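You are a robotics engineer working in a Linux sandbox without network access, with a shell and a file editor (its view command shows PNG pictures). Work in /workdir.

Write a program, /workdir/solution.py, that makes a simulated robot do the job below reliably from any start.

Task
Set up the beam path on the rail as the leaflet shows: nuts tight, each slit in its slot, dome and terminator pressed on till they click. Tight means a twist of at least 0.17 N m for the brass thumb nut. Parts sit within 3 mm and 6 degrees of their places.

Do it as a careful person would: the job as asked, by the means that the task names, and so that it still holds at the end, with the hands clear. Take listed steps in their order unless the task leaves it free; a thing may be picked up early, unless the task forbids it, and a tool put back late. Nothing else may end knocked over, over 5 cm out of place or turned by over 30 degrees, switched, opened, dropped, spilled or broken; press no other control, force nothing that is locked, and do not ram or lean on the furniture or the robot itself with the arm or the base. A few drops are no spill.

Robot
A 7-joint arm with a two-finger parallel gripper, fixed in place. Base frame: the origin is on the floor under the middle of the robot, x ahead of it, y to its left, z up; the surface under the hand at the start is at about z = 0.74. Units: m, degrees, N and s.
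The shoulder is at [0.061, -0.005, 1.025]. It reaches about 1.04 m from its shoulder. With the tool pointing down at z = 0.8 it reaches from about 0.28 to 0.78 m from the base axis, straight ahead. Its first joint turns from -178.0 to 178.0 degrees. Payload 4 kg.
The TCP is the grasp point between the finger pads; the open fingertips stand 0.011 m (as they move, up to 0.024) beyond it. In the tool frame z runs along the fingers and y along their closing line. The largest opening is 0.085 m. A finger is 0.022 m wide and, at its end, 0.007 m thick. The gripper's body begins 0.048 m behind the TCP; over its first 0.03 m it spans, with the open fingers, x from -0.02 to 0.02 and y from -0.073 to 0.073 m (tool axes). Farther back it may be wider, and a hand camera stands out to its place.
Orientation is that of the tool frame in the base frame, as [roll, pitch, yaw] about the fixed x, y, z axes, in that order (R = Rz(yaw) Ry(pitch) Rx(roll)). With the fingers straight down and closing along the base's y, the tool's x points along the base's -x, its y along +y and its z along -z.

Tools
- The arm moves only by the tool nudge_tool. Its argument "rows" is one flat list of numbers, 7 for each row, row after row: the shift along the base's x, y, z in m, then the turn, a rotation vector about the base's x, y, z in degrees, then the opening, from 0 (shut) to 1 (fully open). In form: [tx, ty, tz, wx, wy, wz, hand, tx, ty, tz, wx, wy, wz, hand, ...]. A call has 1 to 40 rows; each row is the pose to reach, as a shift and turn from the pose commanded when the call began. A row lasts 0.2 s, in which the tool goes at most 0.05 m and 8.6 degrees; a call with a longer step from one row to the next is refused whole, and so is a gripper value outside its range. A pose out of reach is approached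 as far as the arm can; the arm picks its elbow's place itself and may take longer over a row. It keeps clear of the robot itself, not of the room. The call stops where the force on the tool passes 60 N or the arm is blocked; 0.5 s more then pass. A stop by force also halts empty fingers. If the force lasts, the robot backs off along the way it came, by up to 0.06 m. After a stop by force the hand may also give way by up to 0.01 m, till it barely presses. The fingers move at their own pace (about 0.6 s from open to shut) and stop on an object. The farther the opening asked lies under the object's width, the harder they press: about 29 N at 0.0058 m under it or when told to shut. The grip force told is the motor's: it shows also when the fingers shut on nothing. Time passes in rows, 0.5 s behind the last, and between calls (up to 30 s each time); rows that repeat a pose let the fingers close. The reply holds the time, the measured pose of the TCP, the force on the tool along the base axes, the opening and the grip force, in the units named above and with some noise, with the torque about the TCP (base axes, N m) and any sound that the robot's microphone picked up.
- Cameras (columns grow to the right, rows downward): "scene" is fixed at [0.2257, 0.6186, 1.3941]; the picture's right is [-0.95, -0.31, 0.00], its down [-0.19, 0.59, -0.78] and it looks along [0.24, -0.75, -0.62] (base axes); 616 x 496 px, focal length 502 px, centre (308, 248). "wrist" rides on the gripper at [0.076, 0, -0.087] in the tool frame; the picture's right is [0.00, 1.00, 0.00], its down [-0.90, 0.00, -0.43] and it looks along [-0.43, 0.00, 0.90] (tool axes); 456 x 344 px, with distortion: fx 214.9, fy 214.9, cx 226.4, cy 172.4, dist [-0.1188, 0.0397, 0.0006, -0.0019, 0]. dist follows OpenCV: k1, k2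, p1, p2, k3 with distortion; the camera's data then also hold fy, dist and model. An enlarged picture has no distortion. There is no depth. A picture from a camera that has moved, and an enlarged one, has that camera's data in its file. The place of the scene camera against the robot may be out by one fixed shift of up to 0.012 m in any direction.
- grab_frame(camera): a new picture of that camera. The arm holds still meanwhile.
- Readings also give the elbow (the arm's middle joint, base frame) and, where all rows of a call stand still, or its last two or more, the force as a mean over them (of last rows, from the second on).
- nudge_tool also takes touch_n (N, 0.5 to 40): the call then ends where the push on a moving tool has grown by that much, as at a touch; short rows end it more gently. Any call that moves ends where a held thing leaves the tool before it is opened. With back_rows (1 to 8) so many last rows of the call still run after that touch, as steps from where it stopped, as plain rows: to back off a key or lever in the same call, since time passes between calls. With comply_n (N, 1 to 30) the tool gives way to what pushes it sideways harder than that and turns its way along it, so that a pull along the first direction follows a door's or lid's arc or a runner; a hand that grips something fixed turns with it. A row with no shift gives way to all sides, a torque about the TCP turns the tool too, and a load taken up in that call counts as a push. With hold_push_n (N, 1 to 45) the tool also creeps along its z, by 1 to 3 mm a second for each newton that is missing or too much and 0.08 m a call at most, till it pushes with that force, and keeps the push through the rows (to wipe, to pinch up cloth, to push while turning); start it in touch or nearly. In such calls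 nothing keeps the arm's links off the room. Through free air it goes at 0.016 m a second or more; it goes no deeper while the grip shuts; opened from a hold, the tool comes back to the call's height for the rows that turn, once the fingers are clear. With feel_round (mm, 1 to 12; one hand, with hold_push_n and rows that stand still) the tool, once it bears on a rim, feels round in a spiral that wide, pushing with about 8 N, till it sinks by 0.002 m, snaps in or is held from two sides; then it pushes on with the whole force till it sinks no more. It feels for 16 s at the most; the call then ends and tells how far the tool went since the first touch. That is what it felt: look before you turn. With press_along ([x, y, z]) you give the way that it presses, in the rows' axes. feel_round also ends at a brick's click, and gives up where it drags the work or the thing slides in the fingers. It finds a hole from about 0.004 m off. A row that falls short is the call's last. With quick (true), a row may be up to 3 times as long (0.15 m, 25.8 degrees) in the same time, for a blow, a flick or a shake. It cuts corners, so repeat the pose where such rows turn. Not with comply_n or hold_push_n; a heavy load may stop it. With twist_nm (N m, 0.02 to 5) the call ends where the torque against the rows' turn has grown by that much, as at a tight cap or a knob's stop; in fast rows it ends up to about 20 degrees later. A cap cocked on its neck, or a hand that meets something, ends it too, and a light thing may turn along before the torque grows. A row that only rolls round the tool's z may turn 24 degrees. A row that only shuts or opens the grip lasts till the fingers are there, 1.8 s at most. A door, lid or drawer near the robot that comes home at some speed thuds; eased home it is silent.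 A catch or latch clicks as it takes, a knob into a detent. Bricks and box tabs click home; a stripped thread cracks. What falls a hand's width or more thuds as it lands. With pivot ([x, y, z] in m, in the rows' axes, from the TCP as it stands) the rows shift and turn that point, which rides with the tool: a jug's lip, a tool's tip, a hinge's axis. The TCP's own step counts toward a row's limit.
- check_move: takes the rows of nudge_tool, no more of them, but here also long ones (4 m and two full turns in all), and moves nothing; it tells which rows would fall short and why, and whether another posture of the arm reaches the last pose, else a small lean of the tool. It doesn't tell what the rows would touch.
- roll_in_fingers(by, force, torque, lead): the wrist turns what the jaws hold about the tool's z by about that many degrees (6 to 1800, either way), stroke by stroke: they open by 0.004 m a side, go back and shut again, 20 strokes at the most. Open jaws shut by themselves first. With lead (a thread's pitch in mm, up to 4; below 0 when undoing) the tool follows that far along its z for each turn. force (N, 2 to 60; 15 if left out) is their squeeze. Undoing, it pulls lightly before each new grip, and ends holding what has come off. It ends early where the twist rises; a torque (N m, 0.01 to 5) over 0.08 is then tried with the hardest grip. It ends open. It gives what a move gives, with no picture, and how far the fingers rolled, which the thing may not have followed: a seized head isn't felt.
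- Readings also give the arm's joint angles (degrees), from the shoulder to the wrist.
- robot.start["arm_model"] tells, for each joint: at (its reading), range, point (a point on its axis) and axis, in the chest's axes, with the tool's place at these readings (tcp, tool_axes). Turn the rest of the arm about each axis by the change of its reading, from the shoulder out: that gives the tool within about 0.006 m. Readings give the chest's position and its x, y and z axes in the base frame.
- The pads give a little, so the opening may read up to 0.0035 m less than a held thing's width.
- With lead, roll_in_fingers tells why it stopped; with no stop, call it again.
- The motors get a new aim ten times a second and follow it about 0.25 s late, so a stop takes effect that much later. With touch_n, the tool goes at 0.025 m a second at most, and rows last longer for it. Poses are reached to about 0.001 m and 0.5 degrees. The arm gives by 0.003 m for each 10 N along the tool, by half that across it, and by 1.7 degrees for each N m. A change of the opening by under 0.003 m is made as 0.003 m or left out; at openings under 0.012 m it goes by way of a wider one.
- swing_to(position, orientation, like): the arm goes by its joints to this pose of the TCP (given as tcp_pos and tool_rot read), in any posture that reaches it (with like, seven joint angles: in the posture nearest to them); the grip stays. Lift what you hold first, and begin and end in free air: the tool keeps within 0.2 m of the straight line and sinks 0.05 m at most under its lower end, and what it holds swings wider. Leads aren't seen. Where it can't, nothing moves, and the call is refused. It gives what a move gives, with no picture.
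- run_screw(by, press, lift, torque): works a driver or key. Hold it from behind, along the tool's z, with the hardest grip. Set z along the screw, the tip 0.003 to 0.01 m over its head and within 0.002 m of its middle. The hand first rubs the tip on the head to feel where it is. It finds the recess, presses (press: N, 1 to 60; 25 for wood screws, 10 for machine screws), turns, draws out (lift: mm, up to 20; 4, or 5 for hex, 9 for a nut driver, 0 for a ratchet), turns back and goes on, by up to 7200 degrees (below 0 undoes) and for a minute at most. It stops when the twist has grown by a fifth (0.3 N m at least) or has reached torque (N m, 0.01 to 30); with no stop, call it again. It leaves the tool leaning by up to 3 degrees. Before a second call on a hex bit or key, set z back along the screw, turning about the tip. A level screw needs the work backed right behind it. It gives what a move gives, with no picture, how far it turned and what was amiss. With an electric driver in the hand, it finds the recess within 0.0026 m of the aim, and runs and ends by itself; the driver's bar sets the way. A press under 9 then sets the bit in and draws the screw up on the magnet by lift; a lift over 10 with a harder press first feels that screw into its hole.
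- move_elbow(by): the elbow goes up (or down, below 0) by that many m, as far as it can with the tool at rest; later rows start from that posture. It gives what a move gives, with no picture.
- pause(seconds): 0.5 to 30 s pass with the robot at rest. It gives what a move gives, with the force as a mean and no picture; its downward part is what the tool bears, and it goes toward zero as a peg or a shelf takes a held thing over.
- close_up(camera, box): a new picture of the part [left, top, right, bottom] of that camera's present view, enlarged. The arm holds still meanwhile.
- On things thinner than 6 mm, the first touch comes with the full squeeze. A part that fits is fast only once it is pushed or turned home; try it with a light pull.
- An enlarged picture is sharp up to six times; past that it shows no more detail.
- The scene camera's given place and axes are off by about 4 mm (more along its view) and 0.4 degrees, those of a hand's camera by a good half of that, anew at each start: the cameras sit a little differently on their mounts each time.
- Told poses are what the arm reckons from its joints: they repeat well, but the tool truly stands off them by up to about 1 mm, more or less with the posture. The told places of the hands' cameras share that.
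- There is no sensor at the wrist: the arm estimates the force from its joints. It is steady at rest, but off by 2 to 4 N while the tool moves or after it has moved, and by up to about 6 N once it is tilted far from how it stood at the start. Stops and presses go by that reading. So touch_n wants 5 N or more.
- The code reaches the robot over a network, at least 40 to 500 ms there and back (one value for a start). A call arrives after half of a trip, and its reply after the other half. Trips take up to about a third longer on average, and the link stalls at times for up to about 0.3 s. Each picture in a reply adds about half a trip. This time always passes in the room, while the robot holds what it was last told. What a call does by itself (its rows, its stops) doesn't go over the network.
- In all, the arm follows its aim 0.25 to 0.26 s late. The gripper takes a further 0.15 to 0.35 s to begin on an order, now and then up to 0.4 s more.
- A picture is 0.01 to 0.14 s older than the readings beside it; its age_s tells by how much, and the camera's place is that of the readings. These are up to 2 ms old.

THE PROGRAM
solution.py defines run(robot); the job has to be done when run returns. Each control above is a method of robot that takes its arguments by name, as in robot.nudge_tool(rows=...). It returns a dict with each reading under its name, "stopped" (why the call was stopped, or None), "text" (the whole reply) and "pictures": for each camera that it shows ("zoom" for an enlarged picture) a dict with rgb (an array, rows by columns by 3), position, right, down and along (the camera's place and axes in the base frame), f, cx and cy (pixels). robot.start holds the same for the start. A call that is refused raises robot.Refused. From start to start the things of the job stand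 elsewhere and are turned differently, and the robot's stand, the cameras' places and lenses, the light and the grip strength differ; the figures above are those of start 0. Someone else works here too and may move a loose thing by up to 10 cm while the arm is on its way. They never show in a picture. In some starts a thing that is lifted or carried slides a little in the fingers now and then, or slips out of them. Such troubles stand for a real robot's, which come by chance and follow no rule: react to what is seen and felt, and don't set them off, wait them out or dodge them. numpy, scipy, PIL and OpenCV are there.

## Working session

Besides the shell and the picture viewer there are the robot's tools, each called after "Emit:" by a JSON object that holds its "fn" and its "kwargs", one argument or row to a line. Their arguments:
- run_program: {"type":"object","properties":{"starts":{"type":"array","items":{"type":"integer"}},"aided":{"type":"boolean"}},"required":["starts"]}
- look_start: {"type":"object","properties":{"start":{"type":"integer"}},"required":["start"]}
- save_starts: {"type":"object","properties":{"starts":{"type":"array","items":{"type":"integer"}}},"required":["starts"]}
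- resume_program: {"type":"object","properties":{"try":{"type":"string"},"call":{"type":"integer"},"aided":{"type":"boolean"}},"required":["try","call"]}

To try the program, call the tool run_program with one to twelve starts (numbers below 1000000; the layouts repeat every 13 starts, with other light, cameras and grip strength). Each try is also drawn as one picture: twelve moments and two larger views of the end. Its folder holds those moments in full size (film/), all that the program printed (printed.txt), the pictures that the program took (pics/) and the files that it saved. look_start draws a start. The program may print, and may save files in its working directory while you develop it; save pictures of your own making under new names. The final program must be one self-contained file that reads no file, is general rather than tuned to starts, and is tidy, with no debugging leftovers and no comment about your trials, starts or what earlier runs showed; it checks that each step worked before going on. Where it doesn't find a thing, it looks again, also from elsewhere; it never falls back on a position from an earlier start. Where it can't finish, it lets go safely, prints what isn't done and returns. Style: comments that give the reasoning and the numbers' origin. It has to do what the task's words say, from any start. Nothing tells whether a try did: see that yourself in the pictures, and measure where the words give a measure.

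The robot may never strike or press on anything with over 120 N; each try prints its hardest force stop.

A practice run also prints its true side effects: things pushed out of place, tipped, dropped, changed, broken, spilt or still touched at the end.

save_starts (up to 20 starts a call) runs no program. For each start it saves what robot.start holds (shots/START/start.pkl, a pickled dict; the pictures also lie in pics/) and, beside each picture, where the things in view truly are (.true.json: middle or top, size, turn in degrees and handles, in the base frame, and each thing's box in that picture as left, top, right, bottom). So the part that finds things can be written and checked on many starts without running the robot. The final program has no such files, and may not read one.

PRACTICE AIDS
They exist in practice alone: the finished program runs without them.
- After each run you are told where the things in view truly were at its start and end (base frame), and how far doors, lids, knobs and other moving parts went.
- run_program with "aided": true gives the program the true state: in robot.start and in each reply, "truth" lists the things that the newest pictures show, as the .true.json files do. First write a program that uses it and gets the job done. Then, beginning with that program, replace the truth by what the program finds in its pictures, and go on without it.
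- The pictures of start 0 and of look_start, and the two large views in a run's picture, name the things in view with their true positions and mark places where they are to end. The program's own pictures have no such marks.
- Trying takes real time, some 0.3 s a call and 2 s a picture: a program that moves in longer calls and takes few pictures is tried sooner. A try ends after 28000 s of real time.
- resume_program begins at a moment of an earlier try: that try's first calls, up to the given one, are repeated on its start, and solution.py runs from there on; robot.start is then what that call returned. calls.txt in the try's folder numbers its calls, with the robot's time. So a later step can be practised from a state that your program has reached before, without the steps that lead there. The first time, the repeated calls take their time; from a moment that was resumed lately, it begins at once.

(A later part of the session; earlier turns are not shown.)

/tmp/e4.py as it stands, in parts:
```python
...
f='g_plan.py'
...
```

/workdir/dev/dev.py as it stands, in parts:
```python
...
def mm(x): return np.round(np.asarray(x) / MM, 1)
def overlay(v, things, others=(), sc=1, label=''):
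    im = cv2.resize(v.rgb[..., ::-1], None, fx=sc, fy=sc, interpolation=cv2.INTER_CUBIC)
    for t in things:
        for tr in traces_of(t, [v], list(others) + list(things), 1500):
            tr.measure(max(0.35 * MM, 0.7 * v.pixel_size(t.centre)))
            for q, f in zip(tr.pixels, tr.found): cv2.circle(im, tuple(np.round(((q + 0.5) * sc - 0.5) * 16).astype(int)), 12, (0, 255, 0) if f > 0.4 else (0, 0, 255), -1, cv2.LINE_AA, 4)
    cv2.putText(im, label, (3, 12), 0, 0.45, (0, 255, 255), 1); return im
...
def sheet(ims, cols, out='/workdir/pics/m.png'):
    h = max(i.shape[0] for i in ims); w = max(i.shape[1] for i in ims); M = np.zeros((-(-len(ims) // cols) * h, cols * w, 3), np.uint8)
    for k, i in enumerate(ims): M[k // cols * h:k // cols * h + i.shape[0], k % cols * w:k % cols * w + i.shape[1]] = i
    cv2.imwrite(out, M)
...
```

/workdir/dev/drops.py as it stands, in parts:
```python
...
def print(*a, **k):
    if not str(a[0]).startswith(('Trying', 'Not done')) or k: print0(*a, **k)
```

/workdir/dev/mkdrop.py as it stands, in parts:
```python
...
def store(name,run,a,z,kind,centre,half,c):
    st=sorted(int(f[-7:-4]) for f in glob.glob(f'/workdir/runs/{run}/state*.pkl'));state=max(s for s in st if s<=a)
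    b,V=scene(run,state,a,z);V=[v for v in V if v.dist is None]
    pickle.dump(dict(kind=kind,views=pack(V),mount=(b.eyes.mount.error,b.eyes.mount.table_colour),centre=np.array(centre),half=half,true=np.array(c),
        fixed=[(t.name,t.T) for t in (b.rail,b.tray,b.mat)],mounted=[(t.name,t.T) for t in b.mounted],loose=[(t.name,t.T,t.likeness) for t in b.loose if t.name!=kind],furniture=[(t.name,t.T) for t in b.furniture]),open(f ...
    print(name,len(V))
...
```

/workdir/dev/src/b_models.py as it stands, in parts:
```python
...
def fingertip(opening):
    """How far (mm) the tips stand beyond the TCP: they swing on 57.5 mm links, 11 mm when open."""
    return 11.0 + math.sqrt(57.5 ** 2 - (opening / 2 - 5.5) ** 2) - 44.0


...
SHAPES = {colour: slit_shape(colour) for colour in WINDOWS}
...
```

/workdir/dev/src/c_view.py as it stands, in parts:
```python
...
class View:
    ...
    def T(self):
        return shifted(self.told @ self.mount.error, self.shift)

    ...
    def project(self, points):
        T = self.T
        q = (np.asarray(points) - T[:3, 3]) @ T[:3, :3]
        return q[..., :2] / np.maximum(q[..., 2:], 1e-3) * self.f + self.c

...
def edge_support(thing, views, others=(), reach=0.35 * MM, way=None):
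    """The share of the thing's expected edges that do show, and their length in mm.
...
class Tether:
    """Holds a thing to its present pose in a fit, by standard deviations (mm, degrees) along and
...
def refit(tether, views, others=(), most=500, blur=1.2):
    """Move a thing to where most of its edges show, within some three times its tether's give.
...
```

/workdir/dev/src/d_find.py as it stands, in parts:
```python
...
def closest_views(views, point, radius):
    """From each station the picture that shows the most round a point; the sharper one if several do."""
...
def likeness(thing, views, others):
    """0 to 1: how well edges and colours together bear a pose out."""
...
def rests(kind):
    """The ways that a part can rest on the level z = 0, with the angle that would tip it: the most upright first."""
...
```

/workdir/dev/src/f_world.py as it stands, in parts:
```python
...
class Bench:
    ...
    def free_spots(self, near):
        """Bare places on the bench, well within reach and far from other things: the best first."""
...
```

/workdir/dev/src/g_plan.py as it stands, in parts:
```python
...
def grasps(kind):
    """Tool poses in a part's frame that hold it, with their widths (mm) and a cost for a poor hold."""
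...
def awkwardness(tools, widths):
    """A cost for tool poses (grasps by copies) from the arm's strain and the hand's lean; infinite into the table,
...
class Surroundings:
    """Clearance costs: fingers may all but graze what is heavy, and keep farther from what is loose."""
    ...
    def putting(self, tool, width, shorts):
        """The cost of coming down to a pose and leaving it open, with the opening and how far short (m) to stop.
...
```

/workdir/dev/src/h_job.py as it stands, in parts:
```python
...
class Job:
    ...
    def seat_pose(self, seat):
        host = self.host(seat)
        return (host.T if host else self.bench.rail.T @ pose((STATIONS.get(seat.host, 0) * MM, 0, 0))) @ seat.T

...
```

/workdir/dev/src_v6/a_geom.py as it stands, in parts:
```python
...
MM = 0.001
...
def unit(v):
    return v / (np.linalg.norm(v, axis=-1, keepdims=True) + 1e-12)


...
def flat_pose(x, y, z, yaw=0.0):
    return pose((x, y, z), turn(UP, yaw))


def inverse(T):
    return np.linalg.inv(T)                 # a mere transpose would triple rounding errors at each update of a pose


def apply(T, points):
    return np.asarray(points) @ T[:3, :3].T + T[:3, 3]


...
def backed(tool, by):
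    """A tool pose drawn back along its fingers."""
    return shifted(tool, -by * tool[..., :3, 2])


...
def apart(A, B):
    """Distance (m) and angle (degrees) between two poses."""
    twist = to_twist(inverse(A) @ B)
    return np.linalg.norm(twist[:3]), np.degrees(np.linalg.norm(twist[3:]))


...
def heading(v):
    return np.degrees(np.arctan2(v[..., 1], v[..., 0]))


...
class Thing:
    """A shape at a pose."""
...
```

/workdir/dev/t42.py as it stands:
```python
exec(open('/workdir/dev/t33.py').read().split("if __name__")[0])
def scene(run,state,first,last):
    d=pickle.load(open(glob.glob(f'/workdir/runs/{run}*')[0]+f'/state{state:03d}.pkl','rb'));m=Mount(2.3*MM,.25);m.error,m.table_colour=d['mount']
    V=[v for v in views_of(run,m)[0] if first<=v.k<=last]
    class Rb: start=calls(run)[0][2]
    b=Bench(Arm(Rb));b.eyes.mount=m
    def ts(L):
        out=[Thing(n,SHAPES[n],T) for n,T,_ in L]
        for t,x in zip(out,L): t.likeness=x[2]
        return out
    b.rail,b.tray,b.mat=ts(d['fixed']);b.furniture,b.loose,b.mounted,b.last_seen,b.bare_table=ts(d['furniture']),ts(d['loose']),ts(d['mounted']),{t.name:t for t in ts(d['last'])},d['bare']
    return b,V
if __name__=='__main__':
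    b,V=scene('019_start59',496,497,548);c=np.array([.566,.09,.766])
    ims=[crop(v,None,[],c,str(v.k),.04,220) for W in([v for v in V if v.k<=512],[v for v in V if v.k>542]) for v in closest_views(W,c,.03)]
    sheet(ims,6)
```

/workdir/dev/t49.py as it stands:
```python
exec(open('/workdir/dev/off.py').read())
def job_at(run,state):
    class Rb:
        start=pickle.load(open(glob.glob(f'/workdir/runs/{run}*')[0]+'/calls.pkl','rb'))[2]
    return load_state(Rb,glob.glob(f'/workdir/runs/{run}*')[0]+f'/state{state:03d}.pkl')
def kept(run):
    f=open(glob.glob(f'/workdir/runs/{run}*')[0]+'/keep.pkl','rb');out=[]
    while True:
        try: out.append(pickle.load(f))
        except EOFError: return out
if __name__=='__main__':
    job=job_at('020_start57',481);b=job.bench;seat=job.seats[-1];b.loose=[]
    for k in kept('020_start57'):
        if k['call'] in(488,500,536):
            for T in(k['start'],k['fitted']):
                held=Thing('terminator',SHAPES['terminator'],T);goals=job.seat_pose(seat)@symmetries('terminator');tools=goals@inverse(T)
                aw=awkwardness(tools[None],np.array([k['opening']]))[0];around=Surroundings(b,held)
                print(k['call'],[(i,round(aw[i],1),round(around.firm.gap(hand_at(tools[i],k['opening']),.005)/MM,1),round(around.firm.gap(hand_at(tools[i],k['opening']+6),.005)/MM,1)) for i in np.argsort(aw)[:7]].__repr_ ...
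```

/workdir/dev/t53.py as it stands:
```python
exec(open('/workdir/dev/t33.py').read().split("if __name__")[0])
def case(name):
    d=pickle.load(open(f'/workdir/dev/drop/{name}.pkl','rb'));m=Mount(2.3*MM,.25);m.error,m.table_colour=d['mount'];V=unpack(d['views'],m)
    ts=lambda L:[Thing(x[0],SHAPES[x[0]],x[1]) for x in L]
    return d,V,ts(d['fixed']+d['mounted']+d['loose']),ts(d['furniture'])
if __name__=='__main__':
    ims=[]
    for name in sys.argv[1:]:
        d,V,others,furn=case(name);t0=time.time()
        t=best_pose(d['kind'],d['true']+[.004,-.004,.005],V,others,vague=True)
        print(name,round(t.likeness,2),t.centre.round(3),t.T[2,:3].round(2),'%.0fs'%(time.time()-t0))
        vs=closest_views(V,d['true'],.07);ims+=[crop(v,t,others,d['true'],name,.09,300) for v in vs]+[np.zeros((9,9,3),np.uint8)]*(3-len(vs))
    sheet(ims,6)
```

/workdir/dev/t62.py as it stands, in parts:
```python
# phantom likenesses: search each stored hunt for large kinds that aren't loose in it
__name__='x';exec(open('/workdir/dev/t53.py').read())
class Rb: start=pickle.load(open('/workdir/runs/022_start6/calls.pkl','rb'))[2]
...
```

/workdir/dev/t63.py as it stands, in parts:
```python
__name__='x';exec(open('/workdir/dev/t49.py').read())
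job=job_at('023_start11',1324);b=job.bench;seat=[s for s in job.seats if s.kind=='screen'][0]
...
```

View /workdir/pics/m.png

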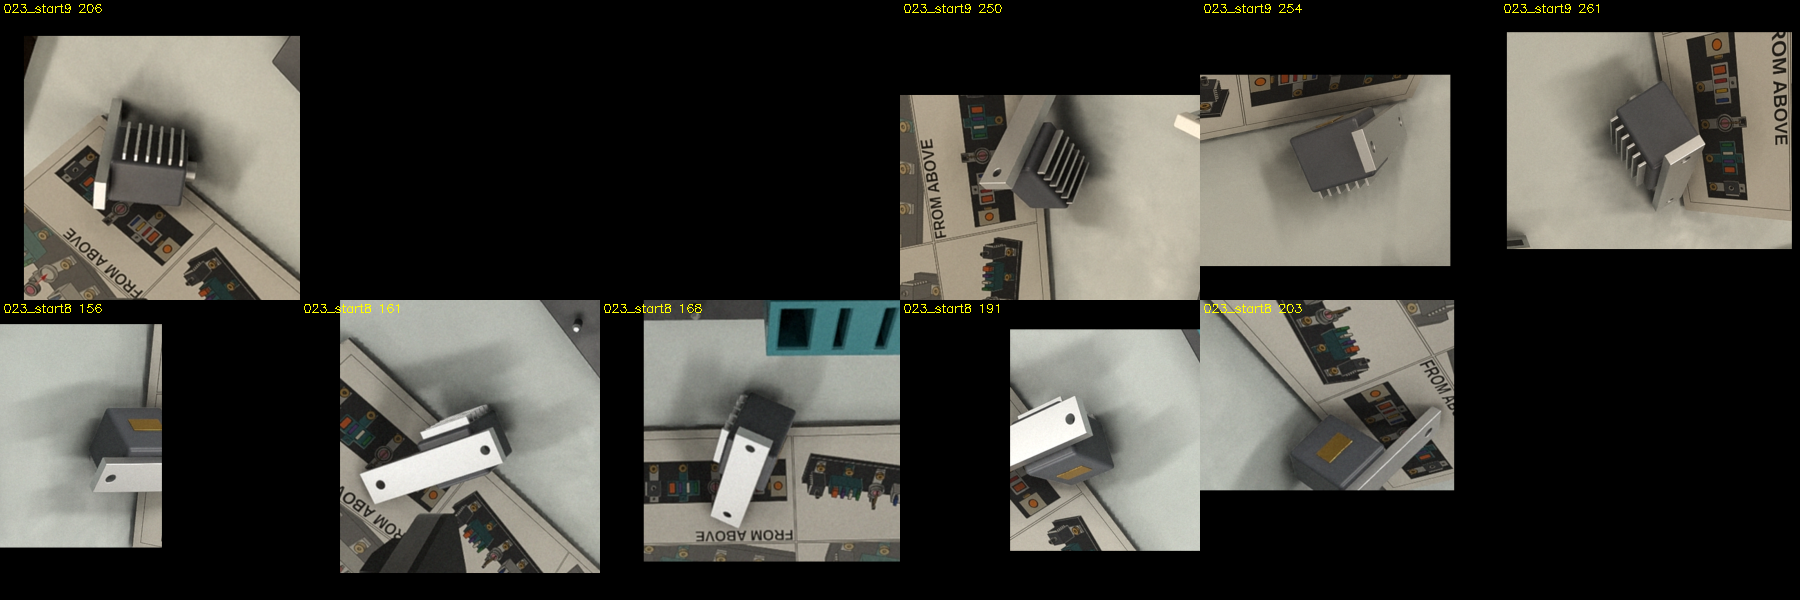

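```bash
cd /workdir && export OMP_NUM_THREADS=1 OPENBLAS_NUM_THREADS=1; cat > dev/mkdrop2.py <<'E'
exec(open('/workdir/dev/mkdrop.py').read().split("store('a8'")[0])
store('d9','023_start9',248,262,'detector',(.66,-.474),.19,(.748,-.425,.764))
store('d8','023_start8',153,168,'detector',(.682,-.273),.19,(.878,-.25,.775))
store('d11','023_start11',152,167,'detector',(.547,.125),.19,(.545,.18,.77))
store('n9c','023_start9',223,239,'detector',(.372,-.384),.19,(0,0,0))
store('n9d','023_start9',360,374,'detector',(.426,-.024),.19,(0,0,0))
E
python3 dev/mkdrop2.py; awk -F'[][ ]' '($2>=190 && $2<=335)' runs/023_start10/log.txt | cut -c1-150 | grep "hunt\|found\|take\|TROUBLE\|confirm det\|parked" | head -40; python3 dev/t53.py d9 d8 d11
```

```text
d9 12
d8 12
d11 12
n9c 12
n9d 12
[191 633s] TROUBLE the detector part slipped out of the fingers
[191 633s] hunt detector [ 0.5   -0.286  0.895]
[207 694s] found detector 0.348 [ 0.309 -0.411  0.798] tilt 80
[213 771s] found detector 0.358 [ 0.282 -0.434  0.777] tilt 148
[213 771s] hunt detector [ 0.66  -0.204  0.74 ]
[229 843s] hunt detector [ 0.318 -0.276  0.74 ]
[244 926s] found detector 0.338 [ 0.405 -0.385  0.775] tilt 1
[250 1009s] found detector 0.374 [ 0.537 -0.414  0.776] tilt 146
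[250 1022s] take purple cost 9.43 lean in part 0 lean 0 tip [-4.  0. 27.] 30 42
[259 1092s]   parked at [ 0.1 -0.2 -0.1] [-0.4  1.1  3.6]
[269 1111s] found purple 0.598 [ 0.64  -0.302  0.743] tilt 85
[269 1115s] take detector cost 25.2 lean in part 150 lean 43 tip [ 2.7  0.2 42.6] 46.3 58.3
[272 1125s] confirm detector was 0.374 now 0.0574 moved [0.6 0.2 0. ] 0.66
[272 1125s] TROUBLE the detector part is not as it was
[272 1125s] hunt detector [ 0.537 -0.414  0.776]
[288 1159s] found detector 0.586 [ 0.668 -0.408  0.763] tilt 90
[288 1159s] take detector cost 5.9 lean in part 30 lean 60 tip [ 3.3  0.  44.4] 46 58
[291 1173s] confirm detector was 0.586 now 0.515 moved [ 0.2 -0.5 -0.1] 0.196
[307 1224s] confirm detector was 0.43 now 0.607 moved [0.1 0.5 0.4] 0.505
[307 1224s] take nut cost 2.34 lean in part 0 lean 2 tip [0. 0. 4.] 24.8 36.8
[328 1280s] take nut cost 3.71 lean in part 0 lean 1 tip [0. 0. 6.] 24.8 30.8
d9 0.64 [ 0.749 -0.424  0.764] [ 0.    0.76 -0.65] 6s
d8 0.8 [ 0.878 -0.251  0.776] [-0.37 -0.11 -0.92] 3s
d11 0.42 [0.545 0.18  0.77 ] [ 1. -0.  0.] 3s
```

```bash
cd /workdir && export OMP_NUM_THREADS=1 OPENBLAS_NUM_THREADS=1; sed -n '/^class Shape/,$p' dev/src/a_geom.py | cut -c1-200; cat > dev/t65.py <<'E'
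__name__='x';exec(open('/workdir/dev/t53.py').read())
ims=[]
for name in ('d8','d9'):
    d,V,others,furn=case(name);L=Thing('leaflet',SHAPES['leaflet'],furn[0].T.copy())
    vs=closest_views(V,d['true'],.07);ims+=[overlay(v,[L]) for v in vs]
    T0=L.T.copy();refit(Tether(L,(8,8,.01),(.01,.01,1.5)),V,others,500,5);print(name,mm((inverse(T0)@L.T)[:3,3]),apart(T0,L.T)[1],edge_support(L,V,others,.5*MM), mm(apply(inverse(T0),d['true'])))
sheet(ims,3)
E
python3 dev/t65.py
```

```text
class Shape:
    """A rigid thing made of convex solids (colour, corners) with lines and patches drawn on them.

    It keeps what the fits need: face planes for hiding, samples along all edges with the
    normals of the two faces that meet there, and coloured samples of the surface.
    A line is (corners, normal of its face or None for a chamfer's throat, depth under the surface);
    a patch is (colour, corners, normal of its face); a hollow is the corners of a slot or bore.
    """

    def __init__(self, solids, lines=(), spacing=1.5, patches=(), hollows=(), round_about_z=False):
        self.round = round_about_z
        self.spacing = spacing * MM
        self.hollows = [np.unique(ConvexHull(np.multiply(c, MM)).equations.round(7), axis=0) for c in hollows]
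        hulls, edges, skin = [], [], []
        for colour, corners in solids:
            corners = np.asarray(corners, float) * MM
            hull = ConvexHull(corners)
            hulls.append(np.unique(hull.equations.round(7), axis=0))
            for face, others in enumerate(hull.neighbors):
                for k, other in enumerate(others):
                    n1, n2 = hull.equations[face, :3], hull.equations[other, :3]
                    if other > face and n1 @ n2 < 0.9999:
                        a, b = corners[np.delete(hull.simplices[face], k)]
                        edges.append((a, b, n1, n2, n1 @ n2 < 0.85, 0.0))
            skin += [(*spot, colour) for spot in self._surface(corners, hull)]
        for corners, normal, depth in list(lines) + [(c, n, 0.0) for _, c, n in patches]:
            corners = np.asarray(corners, float) * MM
            for a, b in zip(corners, np.roll(corners, -1, 0)):
                n = unit(unit(np.cross(UP, b - a)) + UP) if normal is None else np.asarray(normal, float)
                edges.append((a, b, n, n, True, depth * MM))
        rows = []
        for a, b, n1, n2, crease, depth in edges:
            length = np.linalg.norm(b - a)
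            count = max(1, round(length / self.spacing))
            for s in (np.arange(count) + 0.5) / count:
                rows.append(np.r_[a + s * (b - a), (b - a) / length, n1, n2, crease, depth, length / count / MM])
        rows = np.array(rows)
        self.points, self.tangents, self.n1, self.n2 = (rows[:, i:i + 3] for i in (0, 3, 6, 9))
        self.crease, self.depth, self.length = rows[:, 12] > 0, rows[:, 13], rows[:, 14]
        self._set_solids([(colour, np.asarray(c, float) * MM) for colour, c in solids], hulls)
        points, normals, areas, colours = (np.array(column) for column in zip(*skin))
        outer = self.distance(points + 0.3 * MM * normals) > 0
        self.skin, self.skin_normals, self.skin_areas = points[outer], normals[outer], areas[outer]
        self.skin_colours = colours[outer].astype(object)
        for colour, corners, normal in patches:
            slab = ConvexHull(np.vstack([np.add(corners, np.multiply(normal, d)) for d in (-0.5, 0.5)]) * MM).equations
            self.skin_colours[(self.skin @ slab[:, :3].T + slab[:, 3]).max(1) < 0] = colour

    def _set_solids(self, solids, hulls):
        self.solids, self.hulls, self.planes = solids, hulls, np.vstack(hulls)
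        self.first_plane = np.cumsum([0] + [len(h) for h in hulls[:-1]])
        self.boxes = np.array([(c.min(0), c.max(0)) for _, c in solids])
        self.corners = np.vstack([c for _, c in solids])
        self.low, self.high = self.corners.min(0), self.corners.max(0)
        self.centre = (self.low + self.high) / 2
        self.radius = np.linalg.norm(self.corners - self.centre, axis=1).max()

    @staticmethod
    def joined(parts):
        """One shape made of several (shape, pose) pairs."""
        whole = copy.copy(parts[0][0])
        for name in ("probes", "feelers"):
            whole.__dict__.pop(name, None)
        for name in ("points", "skin"):
            setattr(whole, name, np.vstack([apply(T, getattr(s, name)) for s, T in parts]))
        for name in ("tangents", "n1", "n2", "skin_normals"):
            setattr(whole, name, np.vstack([getattr(s, name) @ T[:3, :3].T for s, T in parts]))
        for name in ("crease", "depth", "length", "skin_areas", "skin_colours"):
            setattr(whole, name, np.concatenate([getattr(s, name) for s, _ in parts]))
        whole.hollows = [planes @ inverse(T) for s, T in parts for planes in s.hollows]
        whole._set_solids([(colour, apply(T, c)) for s, T in parts for colour, c in s.solids],
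                          [planes @ inverse(T) for s, T in parts for planes in s.hulls])
        return whole

    def probes(self):
        """Points for clearance checks: the corners, and edge and surface samples thinned to a grid."""
        points = np.vstack([self.points, self.skin])
        _, kept = np.unique(np.round(points / max(self.spacing, 3 * MM)), axis=0, return_index=True)
        return np.vstack([self.corners, points[kept]])

    def feelers(self):
        """A few well-spread points for quick checks of many poses; corners count double."""
        points, chosen = np.vstack([self.corners, self.skin]), []
        away = np.linalg.norm(points - self.centre, axis=1)
        for _ in range(48):
            chosen.append(points[np.argmax(away * (1 + (np.arange(len(points)) < len(self.corners))))])
            away = np.minimum(away, np.linalg.norm(points - chosen[-1], axis=1))
        return np.array(chosen)

    def gap(self, points, most):
        """The least distance of any of the points from the solids, if that is under most."""
        reach = max(most, 0)
        points = points[((points > self.low - reach) & (points < self.high + reach)).all(1)]
        for (low, high), planes in zip(self.boxes, self.hulls) if len(points) else ():
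            near = points[((points > low - reach) & (points < high + reach)).all(1)]
            if len(near):
                most = min(most, (near @ planes[:, :3].T + planes[:, 3]).max(1).min())
        return most

    def _surface(self, corners, hull):
        """Evenly spread samples (point, normal, mm²) of a hull, from a low-discrepancy sequence."""
        a, b, c = (corners[hull.simplices[:, i]] for i in range(3))
        area = np.cumsum(np.linalg.norm(np.cross(b - a, c - a), axis=1) / 2)
        count = int(np.clip(area[-1] / (2 * self.spacing) ** 2, 8, 400))
        k = np.arange(count) + 0.5
        face = np.searchsorted(area, k / count * area[-1])
        u, v = np.sqrt(k * 0.7548777 % 1)[:, None], (k * 0.5698403 % 1)[:, None]
        points = a[face] * (1 - u) + b[face] * u * (1 - v) + c[face] * u * v
        return zip(points, hull.equations[face, :3], itertools.repeat(area[-1] / count / MM ** 2))

    def distance(self, points):
        """Signed distance to the nearest face plane: exact over faces, a little short at corners."""
        return functools.reduce(np.minimum, ((points @ planes[:, :3].T + planes[:, 3]).max(1) for planes in self.hulls))

    def gaps(self, points, most):
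        """The distance (up to most) of each point from the material, with the hollows taken out; below 0 inside it."""
        gaps = np.full(len(points), float(most))
        for (low, high), planes in zip(self.boxes, self.hulls):
            near = np.flatnonzero(((points > low - most) & (points < high + most)).all(1))
            gaps[near] = np.minimum(gaps[near], (planes[:, :3] @ points[near].T + planes[:, 3:]).max(0))
        inside = np.flatnonzero(gaps < 0)
        for planes in self.hollows:
            gaps[inside] = np.maximum(gaps[inside], -(planes[:, :3] @ points[inside].T + planes[:, 3:]).max(0))
        return gaps

    def hides(self, points, eye, slack=0.2 * MM):
        """Which sight lines from the points to the eye (both in this frame) pass through a solid."""
        ray = eye - points
        to_centre = self.centre - points
        along = np.clip(np.sum(to_centre * ray, 1) / np.sum(ray * ray, 1), 0, 1)
        near = np.linalg.norm(to_centre - along[:, None] * ray, axis=1) < self.radius - min(slack, 0)
        hidden = np.zeros(len(points), bool)
        if near.any():
            outside = points[near] @ self.planes[:, :3].T + self.planes[:, 3] + slack
            rate = ray[near] @ self.planes[:, :3].T
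            t = -outside / np.where(np.abs(rate) < 1e-12, 1e-12, rate)
            enter = np.maximum.reduceat(np.where(rate <= -1e-12, t, 0), self.first_plane, 1)
            leave = np.minimum.reduceat(np.where(rate > -1e-12, t, 1), self.first_plane, 1)
            hidden[near] = (np.maximum(enter, 0) < np.minimum(leave, 1)).any(1)
        return hidden

    def cast(self, origins, rays):
        """How far each ray (a unit vector) goes till it meets the material."""
        origins, hit = np.broadcast_to(origins, rays.shape), np.full(len(rays), np.inf)
        for box, planes in zip(self.boxes, self.hulls):
            to_middle = box.mean(0) - origins
            near = np.flatnonzero(np.sum(to_middle ** 2, 1) - np.sum(to_middle * rays, 1) ** 2 < np.sum((box[1] - box[0]) ** 2) / 4)
            enter, leave = crossing(planes, origins[near], rays[near])
            hit[near] = np.minimum(hit[near], np.where(enter < leave, enter, np.inf))
        met = np.flatnonzero(np.isfinite(hit))
        for planes in self.hollows:
            enter, leave = crossing(planes, origins[met], rays[met])
            hit[met] = np.where((enter < hit[met]) & (hit[met] < leave), leave, hit[met])
        return hit

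    def visible_edges(self, eye):
        """Indices of the edge samples that show from the eye, and which of them lie on an outline."""
        ray = unit(eye - self.points)
        f1, f2 = np.sum(ray * self.n1, 1), np.sum(ray * self.n2, 1)
        outline = f1 * f2 < 0
        index = np.flatnonzero(outline | (self.crease & (np.minimum(f1, f2) > 0.12)))
        index = index[~self.hides(self.points[index] + self.depth[index, None] * UP, eye)]
        return index, outline[index]


class Thing:
    """A shape at a pose."""

    def __init__(self, name, shape, T):
        self.name, self.shape, self.T = name, shape, T
        self.likeness = 0.0                 # how well pictures bore the pose out

    @property
    def centre(self):
        return apply(self.T, self.shape.centre)

    def at(self, T):
        return Thing(self.name, self.shape, T)

    def local(self, points):
        return (np.asarray(points) - self.T[:3, 3]) @ self.T[:3, :3]

    def distance(self, points):
        return self.shape.distance(self.local(points))

    def hides(self, points, eye, slack=0.2 * MM):
        return self.shape.hides(self.local(points), self.local(eye), slack)

    def cast(self, origins, rays):
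        return self.shape.cast(self.local(origins), rays @ self.T[:3, :3])


def hidden_by(things, points, eye, slack=-0.3 * MM):
    hidden = np.zeros(len(points), bool)
    for thing in things:
        hidden |= thing.hides(points, eye, slack)
    return hidden

d8 [ 0.7  5.  -0. ] 0.10346825977110354 (np.float64(0.18958146937560194), np.float64(3357.7940535728694)) [  21.9 -105.    35. ]
d9 [ 8.1 -1.8  0. ] 0.8116747449687036 (np.float64(0.4026362257180887), np.float64(2125.8580799122274)) [ -21.7 -136.6   24. ]
```

View /workdir/pics/m.png

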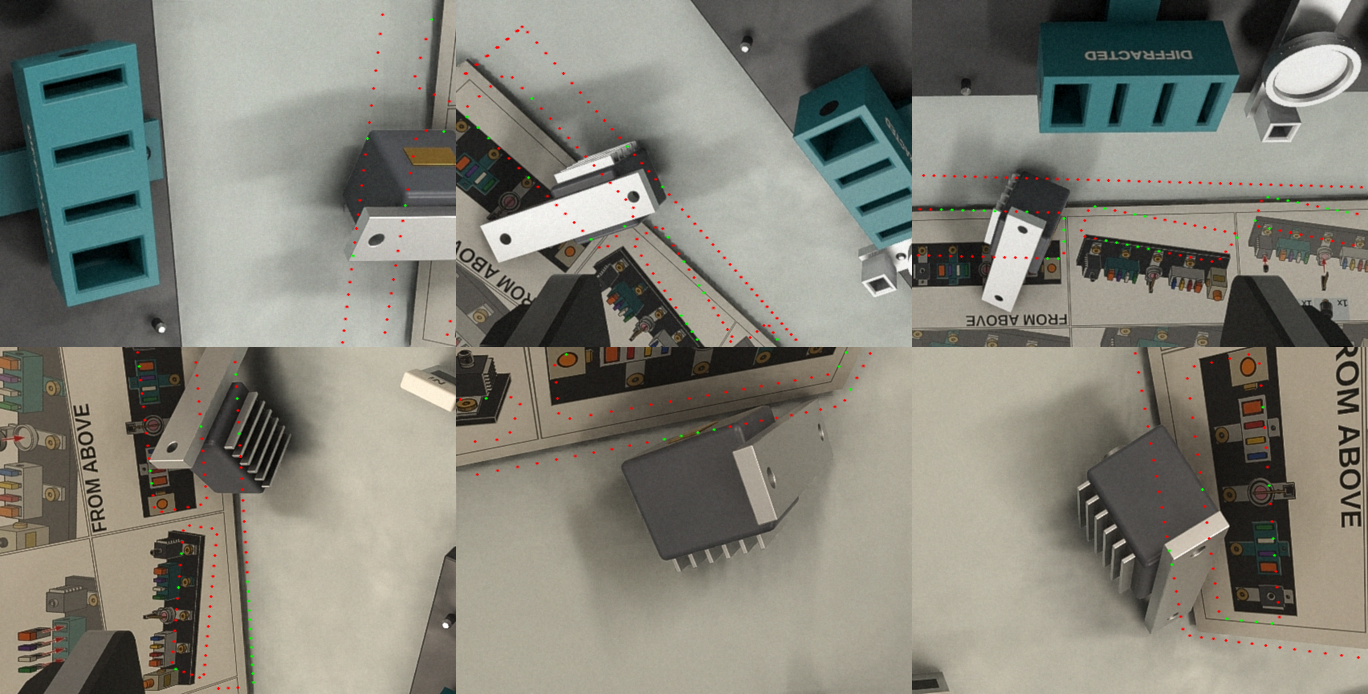

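```bash
cd /workdir && export OMP_NUM_THREADS=1 OPENBLAS_NUM_THREADS=1; cat > dev/t66.py <<'E'
__name__='x';exec(open('/workdir/dev/t42.py').read())
ims=[]
for run in ('023_start8','023_start9','023_start11'):
    st=min(int(f[-7:-4]) for f in glob.glob(f'/workdir/runs/{run}/state*.pkl'))
    b,V=scene(run,st,0,st);V=[v for v in V if v.dist is not None]
    L=Thing('leaflet',SHAPES['leaflet'],b.furniture[0].T.copy());vs=sorted(V,key=lambda v:np.linalg.norm(v.project(L.centre)-v.c))[:2]
    print(run,L.T[:3,3],heading(L.T[:3,0]),likeness(L,V,[]))
    ims+=[overlay(v,[L],sc=2)[:450] for v in vs]
sheet(ims,2)
E
python3 dev/t66.py
```

```text
023_start8 [ 0.861 -0.144  0.74 ] -2.5987069955649615 0.46101736630495427
023_start9 [ 0.745 -0.287  0.74 ] 10.324791461056632 0.4139037337641779
023_start11 [ 0.722 -0.25   0.74 ] 1.43109166792781 0.43549613572806317
```

View /workdir/pics/m.png

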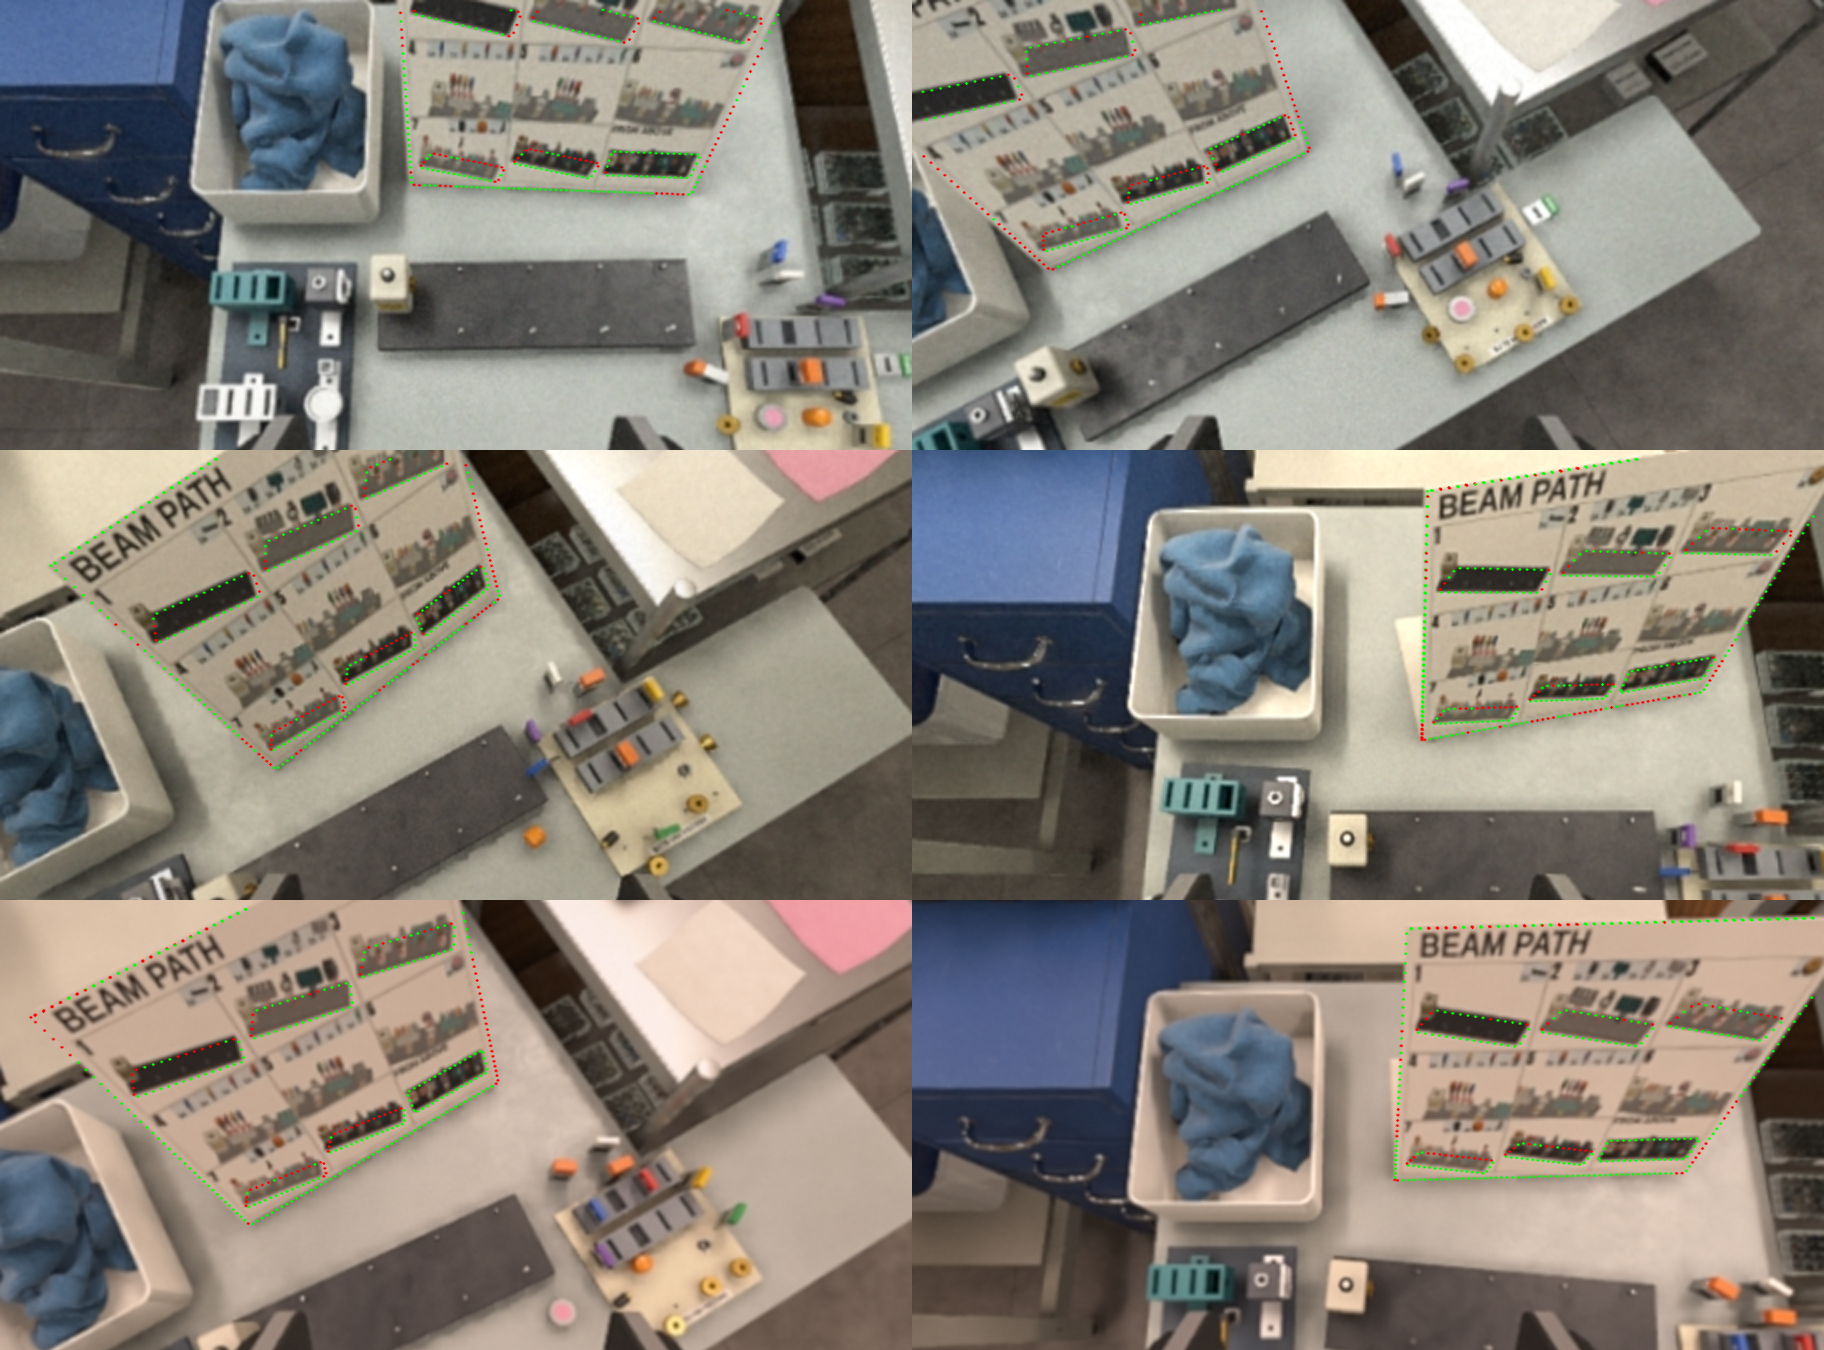

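```bash
cd /workdir && export OMP_NUM_THREADS=1 OPENBLAS_NUM_THREADS=1; cp -r dev/src dev/src_v7; sed -n 1,58p dev/src/b_models.py | cut -c1-200; sed -n 1,22p dev/src/a_geom.py; sed -n '/^def hand_shape/,$p' dev/src/*.py | head -5; cat > dev/t67.py <<'E'
__name__='x';exec(open('/workdir/dev/t49.py').read())
job=job_at('023_start11',1324);b=job.bench;seat=[s for s in job.seats if s.kind=='screen'][0]
thing=[t for t in b.loose if t.name=='screen'][0]
around=Surroundings(b,thing);spot=next(b.free_spots(thing.centre))
tools,w,c=grasps('screen');k=np.flatnonzero((tools[:,:3,2]@unit(np.array([0,1,-1.]))>.96)&(w==10));print(len(k))
goal=job.seat_pose(seat);rest=rests('screen')[1][0]
for g in k[np.argsort(c[k])][::4][:24]:
    aw=awkwardness(np.array([[flat_pose(*spot,y)@rest@tools[g] for y in range(0,360,30)]]),w[g:g+1]).min()
    print(mm(backed(tools[g],-fingertip(10)*MM)[:3,3]),tools[g][:3,2].round(2),round(c[g],1),'pick',round(aw,1),'put',awkwardness((goal@tools[g])[None,None],w[g:g+1]).round(1),around.putting(goal@tools[g],10,(0,))[0])
E
python3 dev/t67.py
```

```text
# ------------------------------------------------------------------ the hand

def fingertip(opening):
    """How far (mm) the tips stand beyond the TCP: they swing on 57.5 mm links, 11 mm when open."""
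    return 11.0 + math.sqrt(57.5 ** 2 - (opening / 2 - 5.5) ** 2) - 44.0


@functools.cache
def hand_shape(opening, in_sight=False):
    """The gripper, its camera and the wrist in the tool frame, at an opening in whole mm; or only what the camera sees of them."""
    h, tip = opening / 2, fingertip(opening)
    links = [  # half width, outline (y, z): pad, its backing, knuckle, inner link, outer link
        (11.0, [(h, tip), (h + 7, tip), (h + 7, tip - 38), (h, tip - 38)]),
        (9.0, [(h + 7, tip - 9), (h + 14, tip - 12), (h + 14, tip - 40), (h + 7, tip - 40)]),
        (13.5, [(h + 1, tip - 37), (h + 14, tip - 34), (h + 31, tip - 45), (h + 30, tip - 56), (h + 2, tip - 49)]),
        (19.5, [(h + 2, tip - 42), (h + 9, tip - 38), (h + 14, tip - 46), (19, -80), (8, -76)]),
        (19.5, [(h + 19, tip - 50), (h + 27, tip - 45), (h + 32, tip - 51), (60 + h / 4, -86), (56, -96), (28, -88)])]
    solids = [[(x, side * y, z) for x in (-half, half) for y, z in outline]
              for side in (1, -1) for half, outline in links]
    solids.append(turned([(36, -62), (44, -80), (44, -140)], sides=12) * [0.88, 1, 1])     # the body
    if not in_sight:                        # the camera, its plug, its bracket and the wrist
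        solids += [block(62, 96, -15, 15, -125, -91), block(-58, -36, -22, 22, -135, -83),
                   block(30, 75, -47, 47, -185, -146), turned([(41, -140), (48, -350)], sides=12)]
    return Shape([("dark", corners) for corners in solids], spacing=12)


def hand_at(tool, opening, in_sight=False):
    return Thing("hand", hand_shape(int(round(opening)), in_sight), tool)


# ------------------------------------------------------------------ the job's parts
# All sizes are in mm, measured by fitting these models to close pictures from several sides.
# On the rail and its carriers x runs from the tube to the detector, and y from the studs to the pins.

TABLE = 0.740
STUD_Y, PIN_Y, FOOT = -58.4, 31.1, 8.0
STATIONS = {"silver": -103.1, "stage": -5.8, "teal": 91.6, "detector": 181.6}
SLOTS = (-33.6, -8.5, 15.0, 38.7)           # of the silver holder; the teal one is its mirror image
SOCKET_Y, LAMP_X, RAIL_HEIGHT = 48.1, -192.8, 19.5
WINDOWS = {"orange": 14.0, "red": 0.6, "yellow": 8.0, "blue": 1.0, "green": 6.0, "white": 12.0, "purple": 10.0}


def slit_shape(colour):
    """A steel plate with a dark window, under a coloured cap. The orange cassettes are thicker."""
    plate, cap = (7.95, 8.0) if colour == "orange" else (2.0, 4.5)
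    half = WINDOWS[colour] / 2
    window = [[(side * plate, y, 16 + z) for y, z in ((-10, -half), (10, -half), (10, half), (-10, half))] for side in (1, -1)]
    return Shape([(colour, block(-cap, cap, -15, 15, 32.1, 46, 1.3)), ("grey", block(-plate, plate, -14.8, 14.8, 0.2, 32.1))],
                 patches=[("dark" if half > 1 else "grey", w, (side, 0, 0)) for w, side in zip(window, (1, -1))])


def carrier_shape(colour, solids, lines, hollows, foot_end=40.0):
    holes = [(circle(3.7, FOOT, 0, y, 12), UP, 0.0) for y in (STUD_Y, PIN_Y)]
    return Shape([(colour, block(-13, 13, -70, foot_end, 0, FOOT))] + solids, holes + lines, 3.0, hollows=hollows)


def holder_shape(colour, mirror):
import collections
import contextlib
import copy
import functools
import itertools
import math

import cv2
import numpy as np
from scipy import linalg, ndimage
from scipy.sparse.csgraph import dijkstra
from scipy.spatial import ConvexHull
from scipy.spatial.transform import Rotation

MM = 0.001
UP = np.array([0.0, 0.0, 1.0])


# ------------------------------------------------------------------ poses (4 x 4, metres)

def unit(v):
    return v / (np.linalg.norm(v, axis=-1, keepdims=True) + 1e-12)
def hand_shape(opening, in_sight=False):
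    """The gripper, its camera and the wrist in the tool frame, at an opening in whole mm; or only what the camera sees of them."""
    h, tip = opening / 2, fingertip(opening)
    links = [  # half width, outline (y, z): pad, its backing, knuckle, inner link, outer link
        (11.0, [(h, tip), (h + 7, tip), (h + 7, tip - 38), (h, tip - 38)]),
758
[ 0.   3.9 32.8] [ 0.    0.5  -0.87] 2.5 pick inf put [[inf]] 0.0
[ 0.   0.5 30.8] [ 0.    0.5  -0.87] 2.7 pick inf put [[inf]] 0.0
[ 0.   7.6 33.1] [ 0.    0.87 -0.5 ] 2.7 pick inf put [[inf]] 0.0
[ 0.   2.8 36.8] [ 0.    0.5  -0.87] 2.8 pick inf put [[1.5]] 0.0
[ 0.   3.8 37. ] [ 0.    0.71 -0.71] 2.9 pick inf put [[inf]] 0.0
[ 0.  -0.6 34.8] [ 0.    0.5  -0.87] 3.0 pick inf put [[inf]] 0.0
[ 0.   6.3 38.8] [ 0.    0.5  -0.87] 3.0 pick inf put [[1.5]] 0.0
[ 0.  -2.1 29.3] [ 0.    0.5  -0.87] 3.0 pick inf put [[inf]] 0.0
[ 0.  10.  36.3] [ 0.    0.5  -0.87] 3.1 pick inf put [[1.5]] 0.0
[ 0.   6.7 39.9] [ 0.    0.71 -0.71] 3.1 pick inf put [[inf]] 0.0
[ 0.   2.1 39.8] [ 0.    0.5  -0.87] 3.1 pick inf put [[1.5]] 0.0
[ 0.   2.6 40.1] [ 0.    0.71 -0.71] 3.2 pick inf put [[inf]] 0.0
[ 0.  10.3 37.9] [ 0.    0.71 -0.71] 3.2 pick inf put [[inf]] 0.0
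[ 0.  -1.4 37.8] [ 0.    0.5  -0.87] 3.3 pick inf put [[1.5]] 0.0
[ 0.  -3.2 33.3] [ 0.    0.5  -0.87] 3.3 pick inf put [[inf]] 0.0
[ 0.   1.9 41.2] [ 0.    0.87 -0.5 ] 3.3 pick inf put [[inf]] 0.0
[ 0.  11.1 39.2] [ 0.    0.87 -0.5 ] 3.4 pick inf put [[inf]] 0.0
[ 0.  -1.1 32.1] [ 0.    0.71 -0.71] 3.4 pick inf put [[inf]] 0.0
[ 0.   1.5 41.8] [ 0.    0.5  -0.87] 3.4 pick inf put [[inf]] 0.0
[ 0.   1.8 42.1] [ 0.    0.71 -0.71] 3.4 pick inf put [[inf]] 0.0
[ 0.   8.8 42. ] [ 0.    0.71 -0.71] 3.5 pick inf put [[inf]] 0.0
[ 0.  -2.  39.8] [ 0.    0.5  -0.87] 3.5 pick inf put [[1.5]] 0.0
[ 0.   8.1 42. ] [ 0.    0.87 -0.5 ] 3.5 pick inf put [[inf]] 0.0
[ 0.   1.  42.7] [ 0.    0.87 -0.5 ] 3.6 pick inf put [[inf]] 0.0
```

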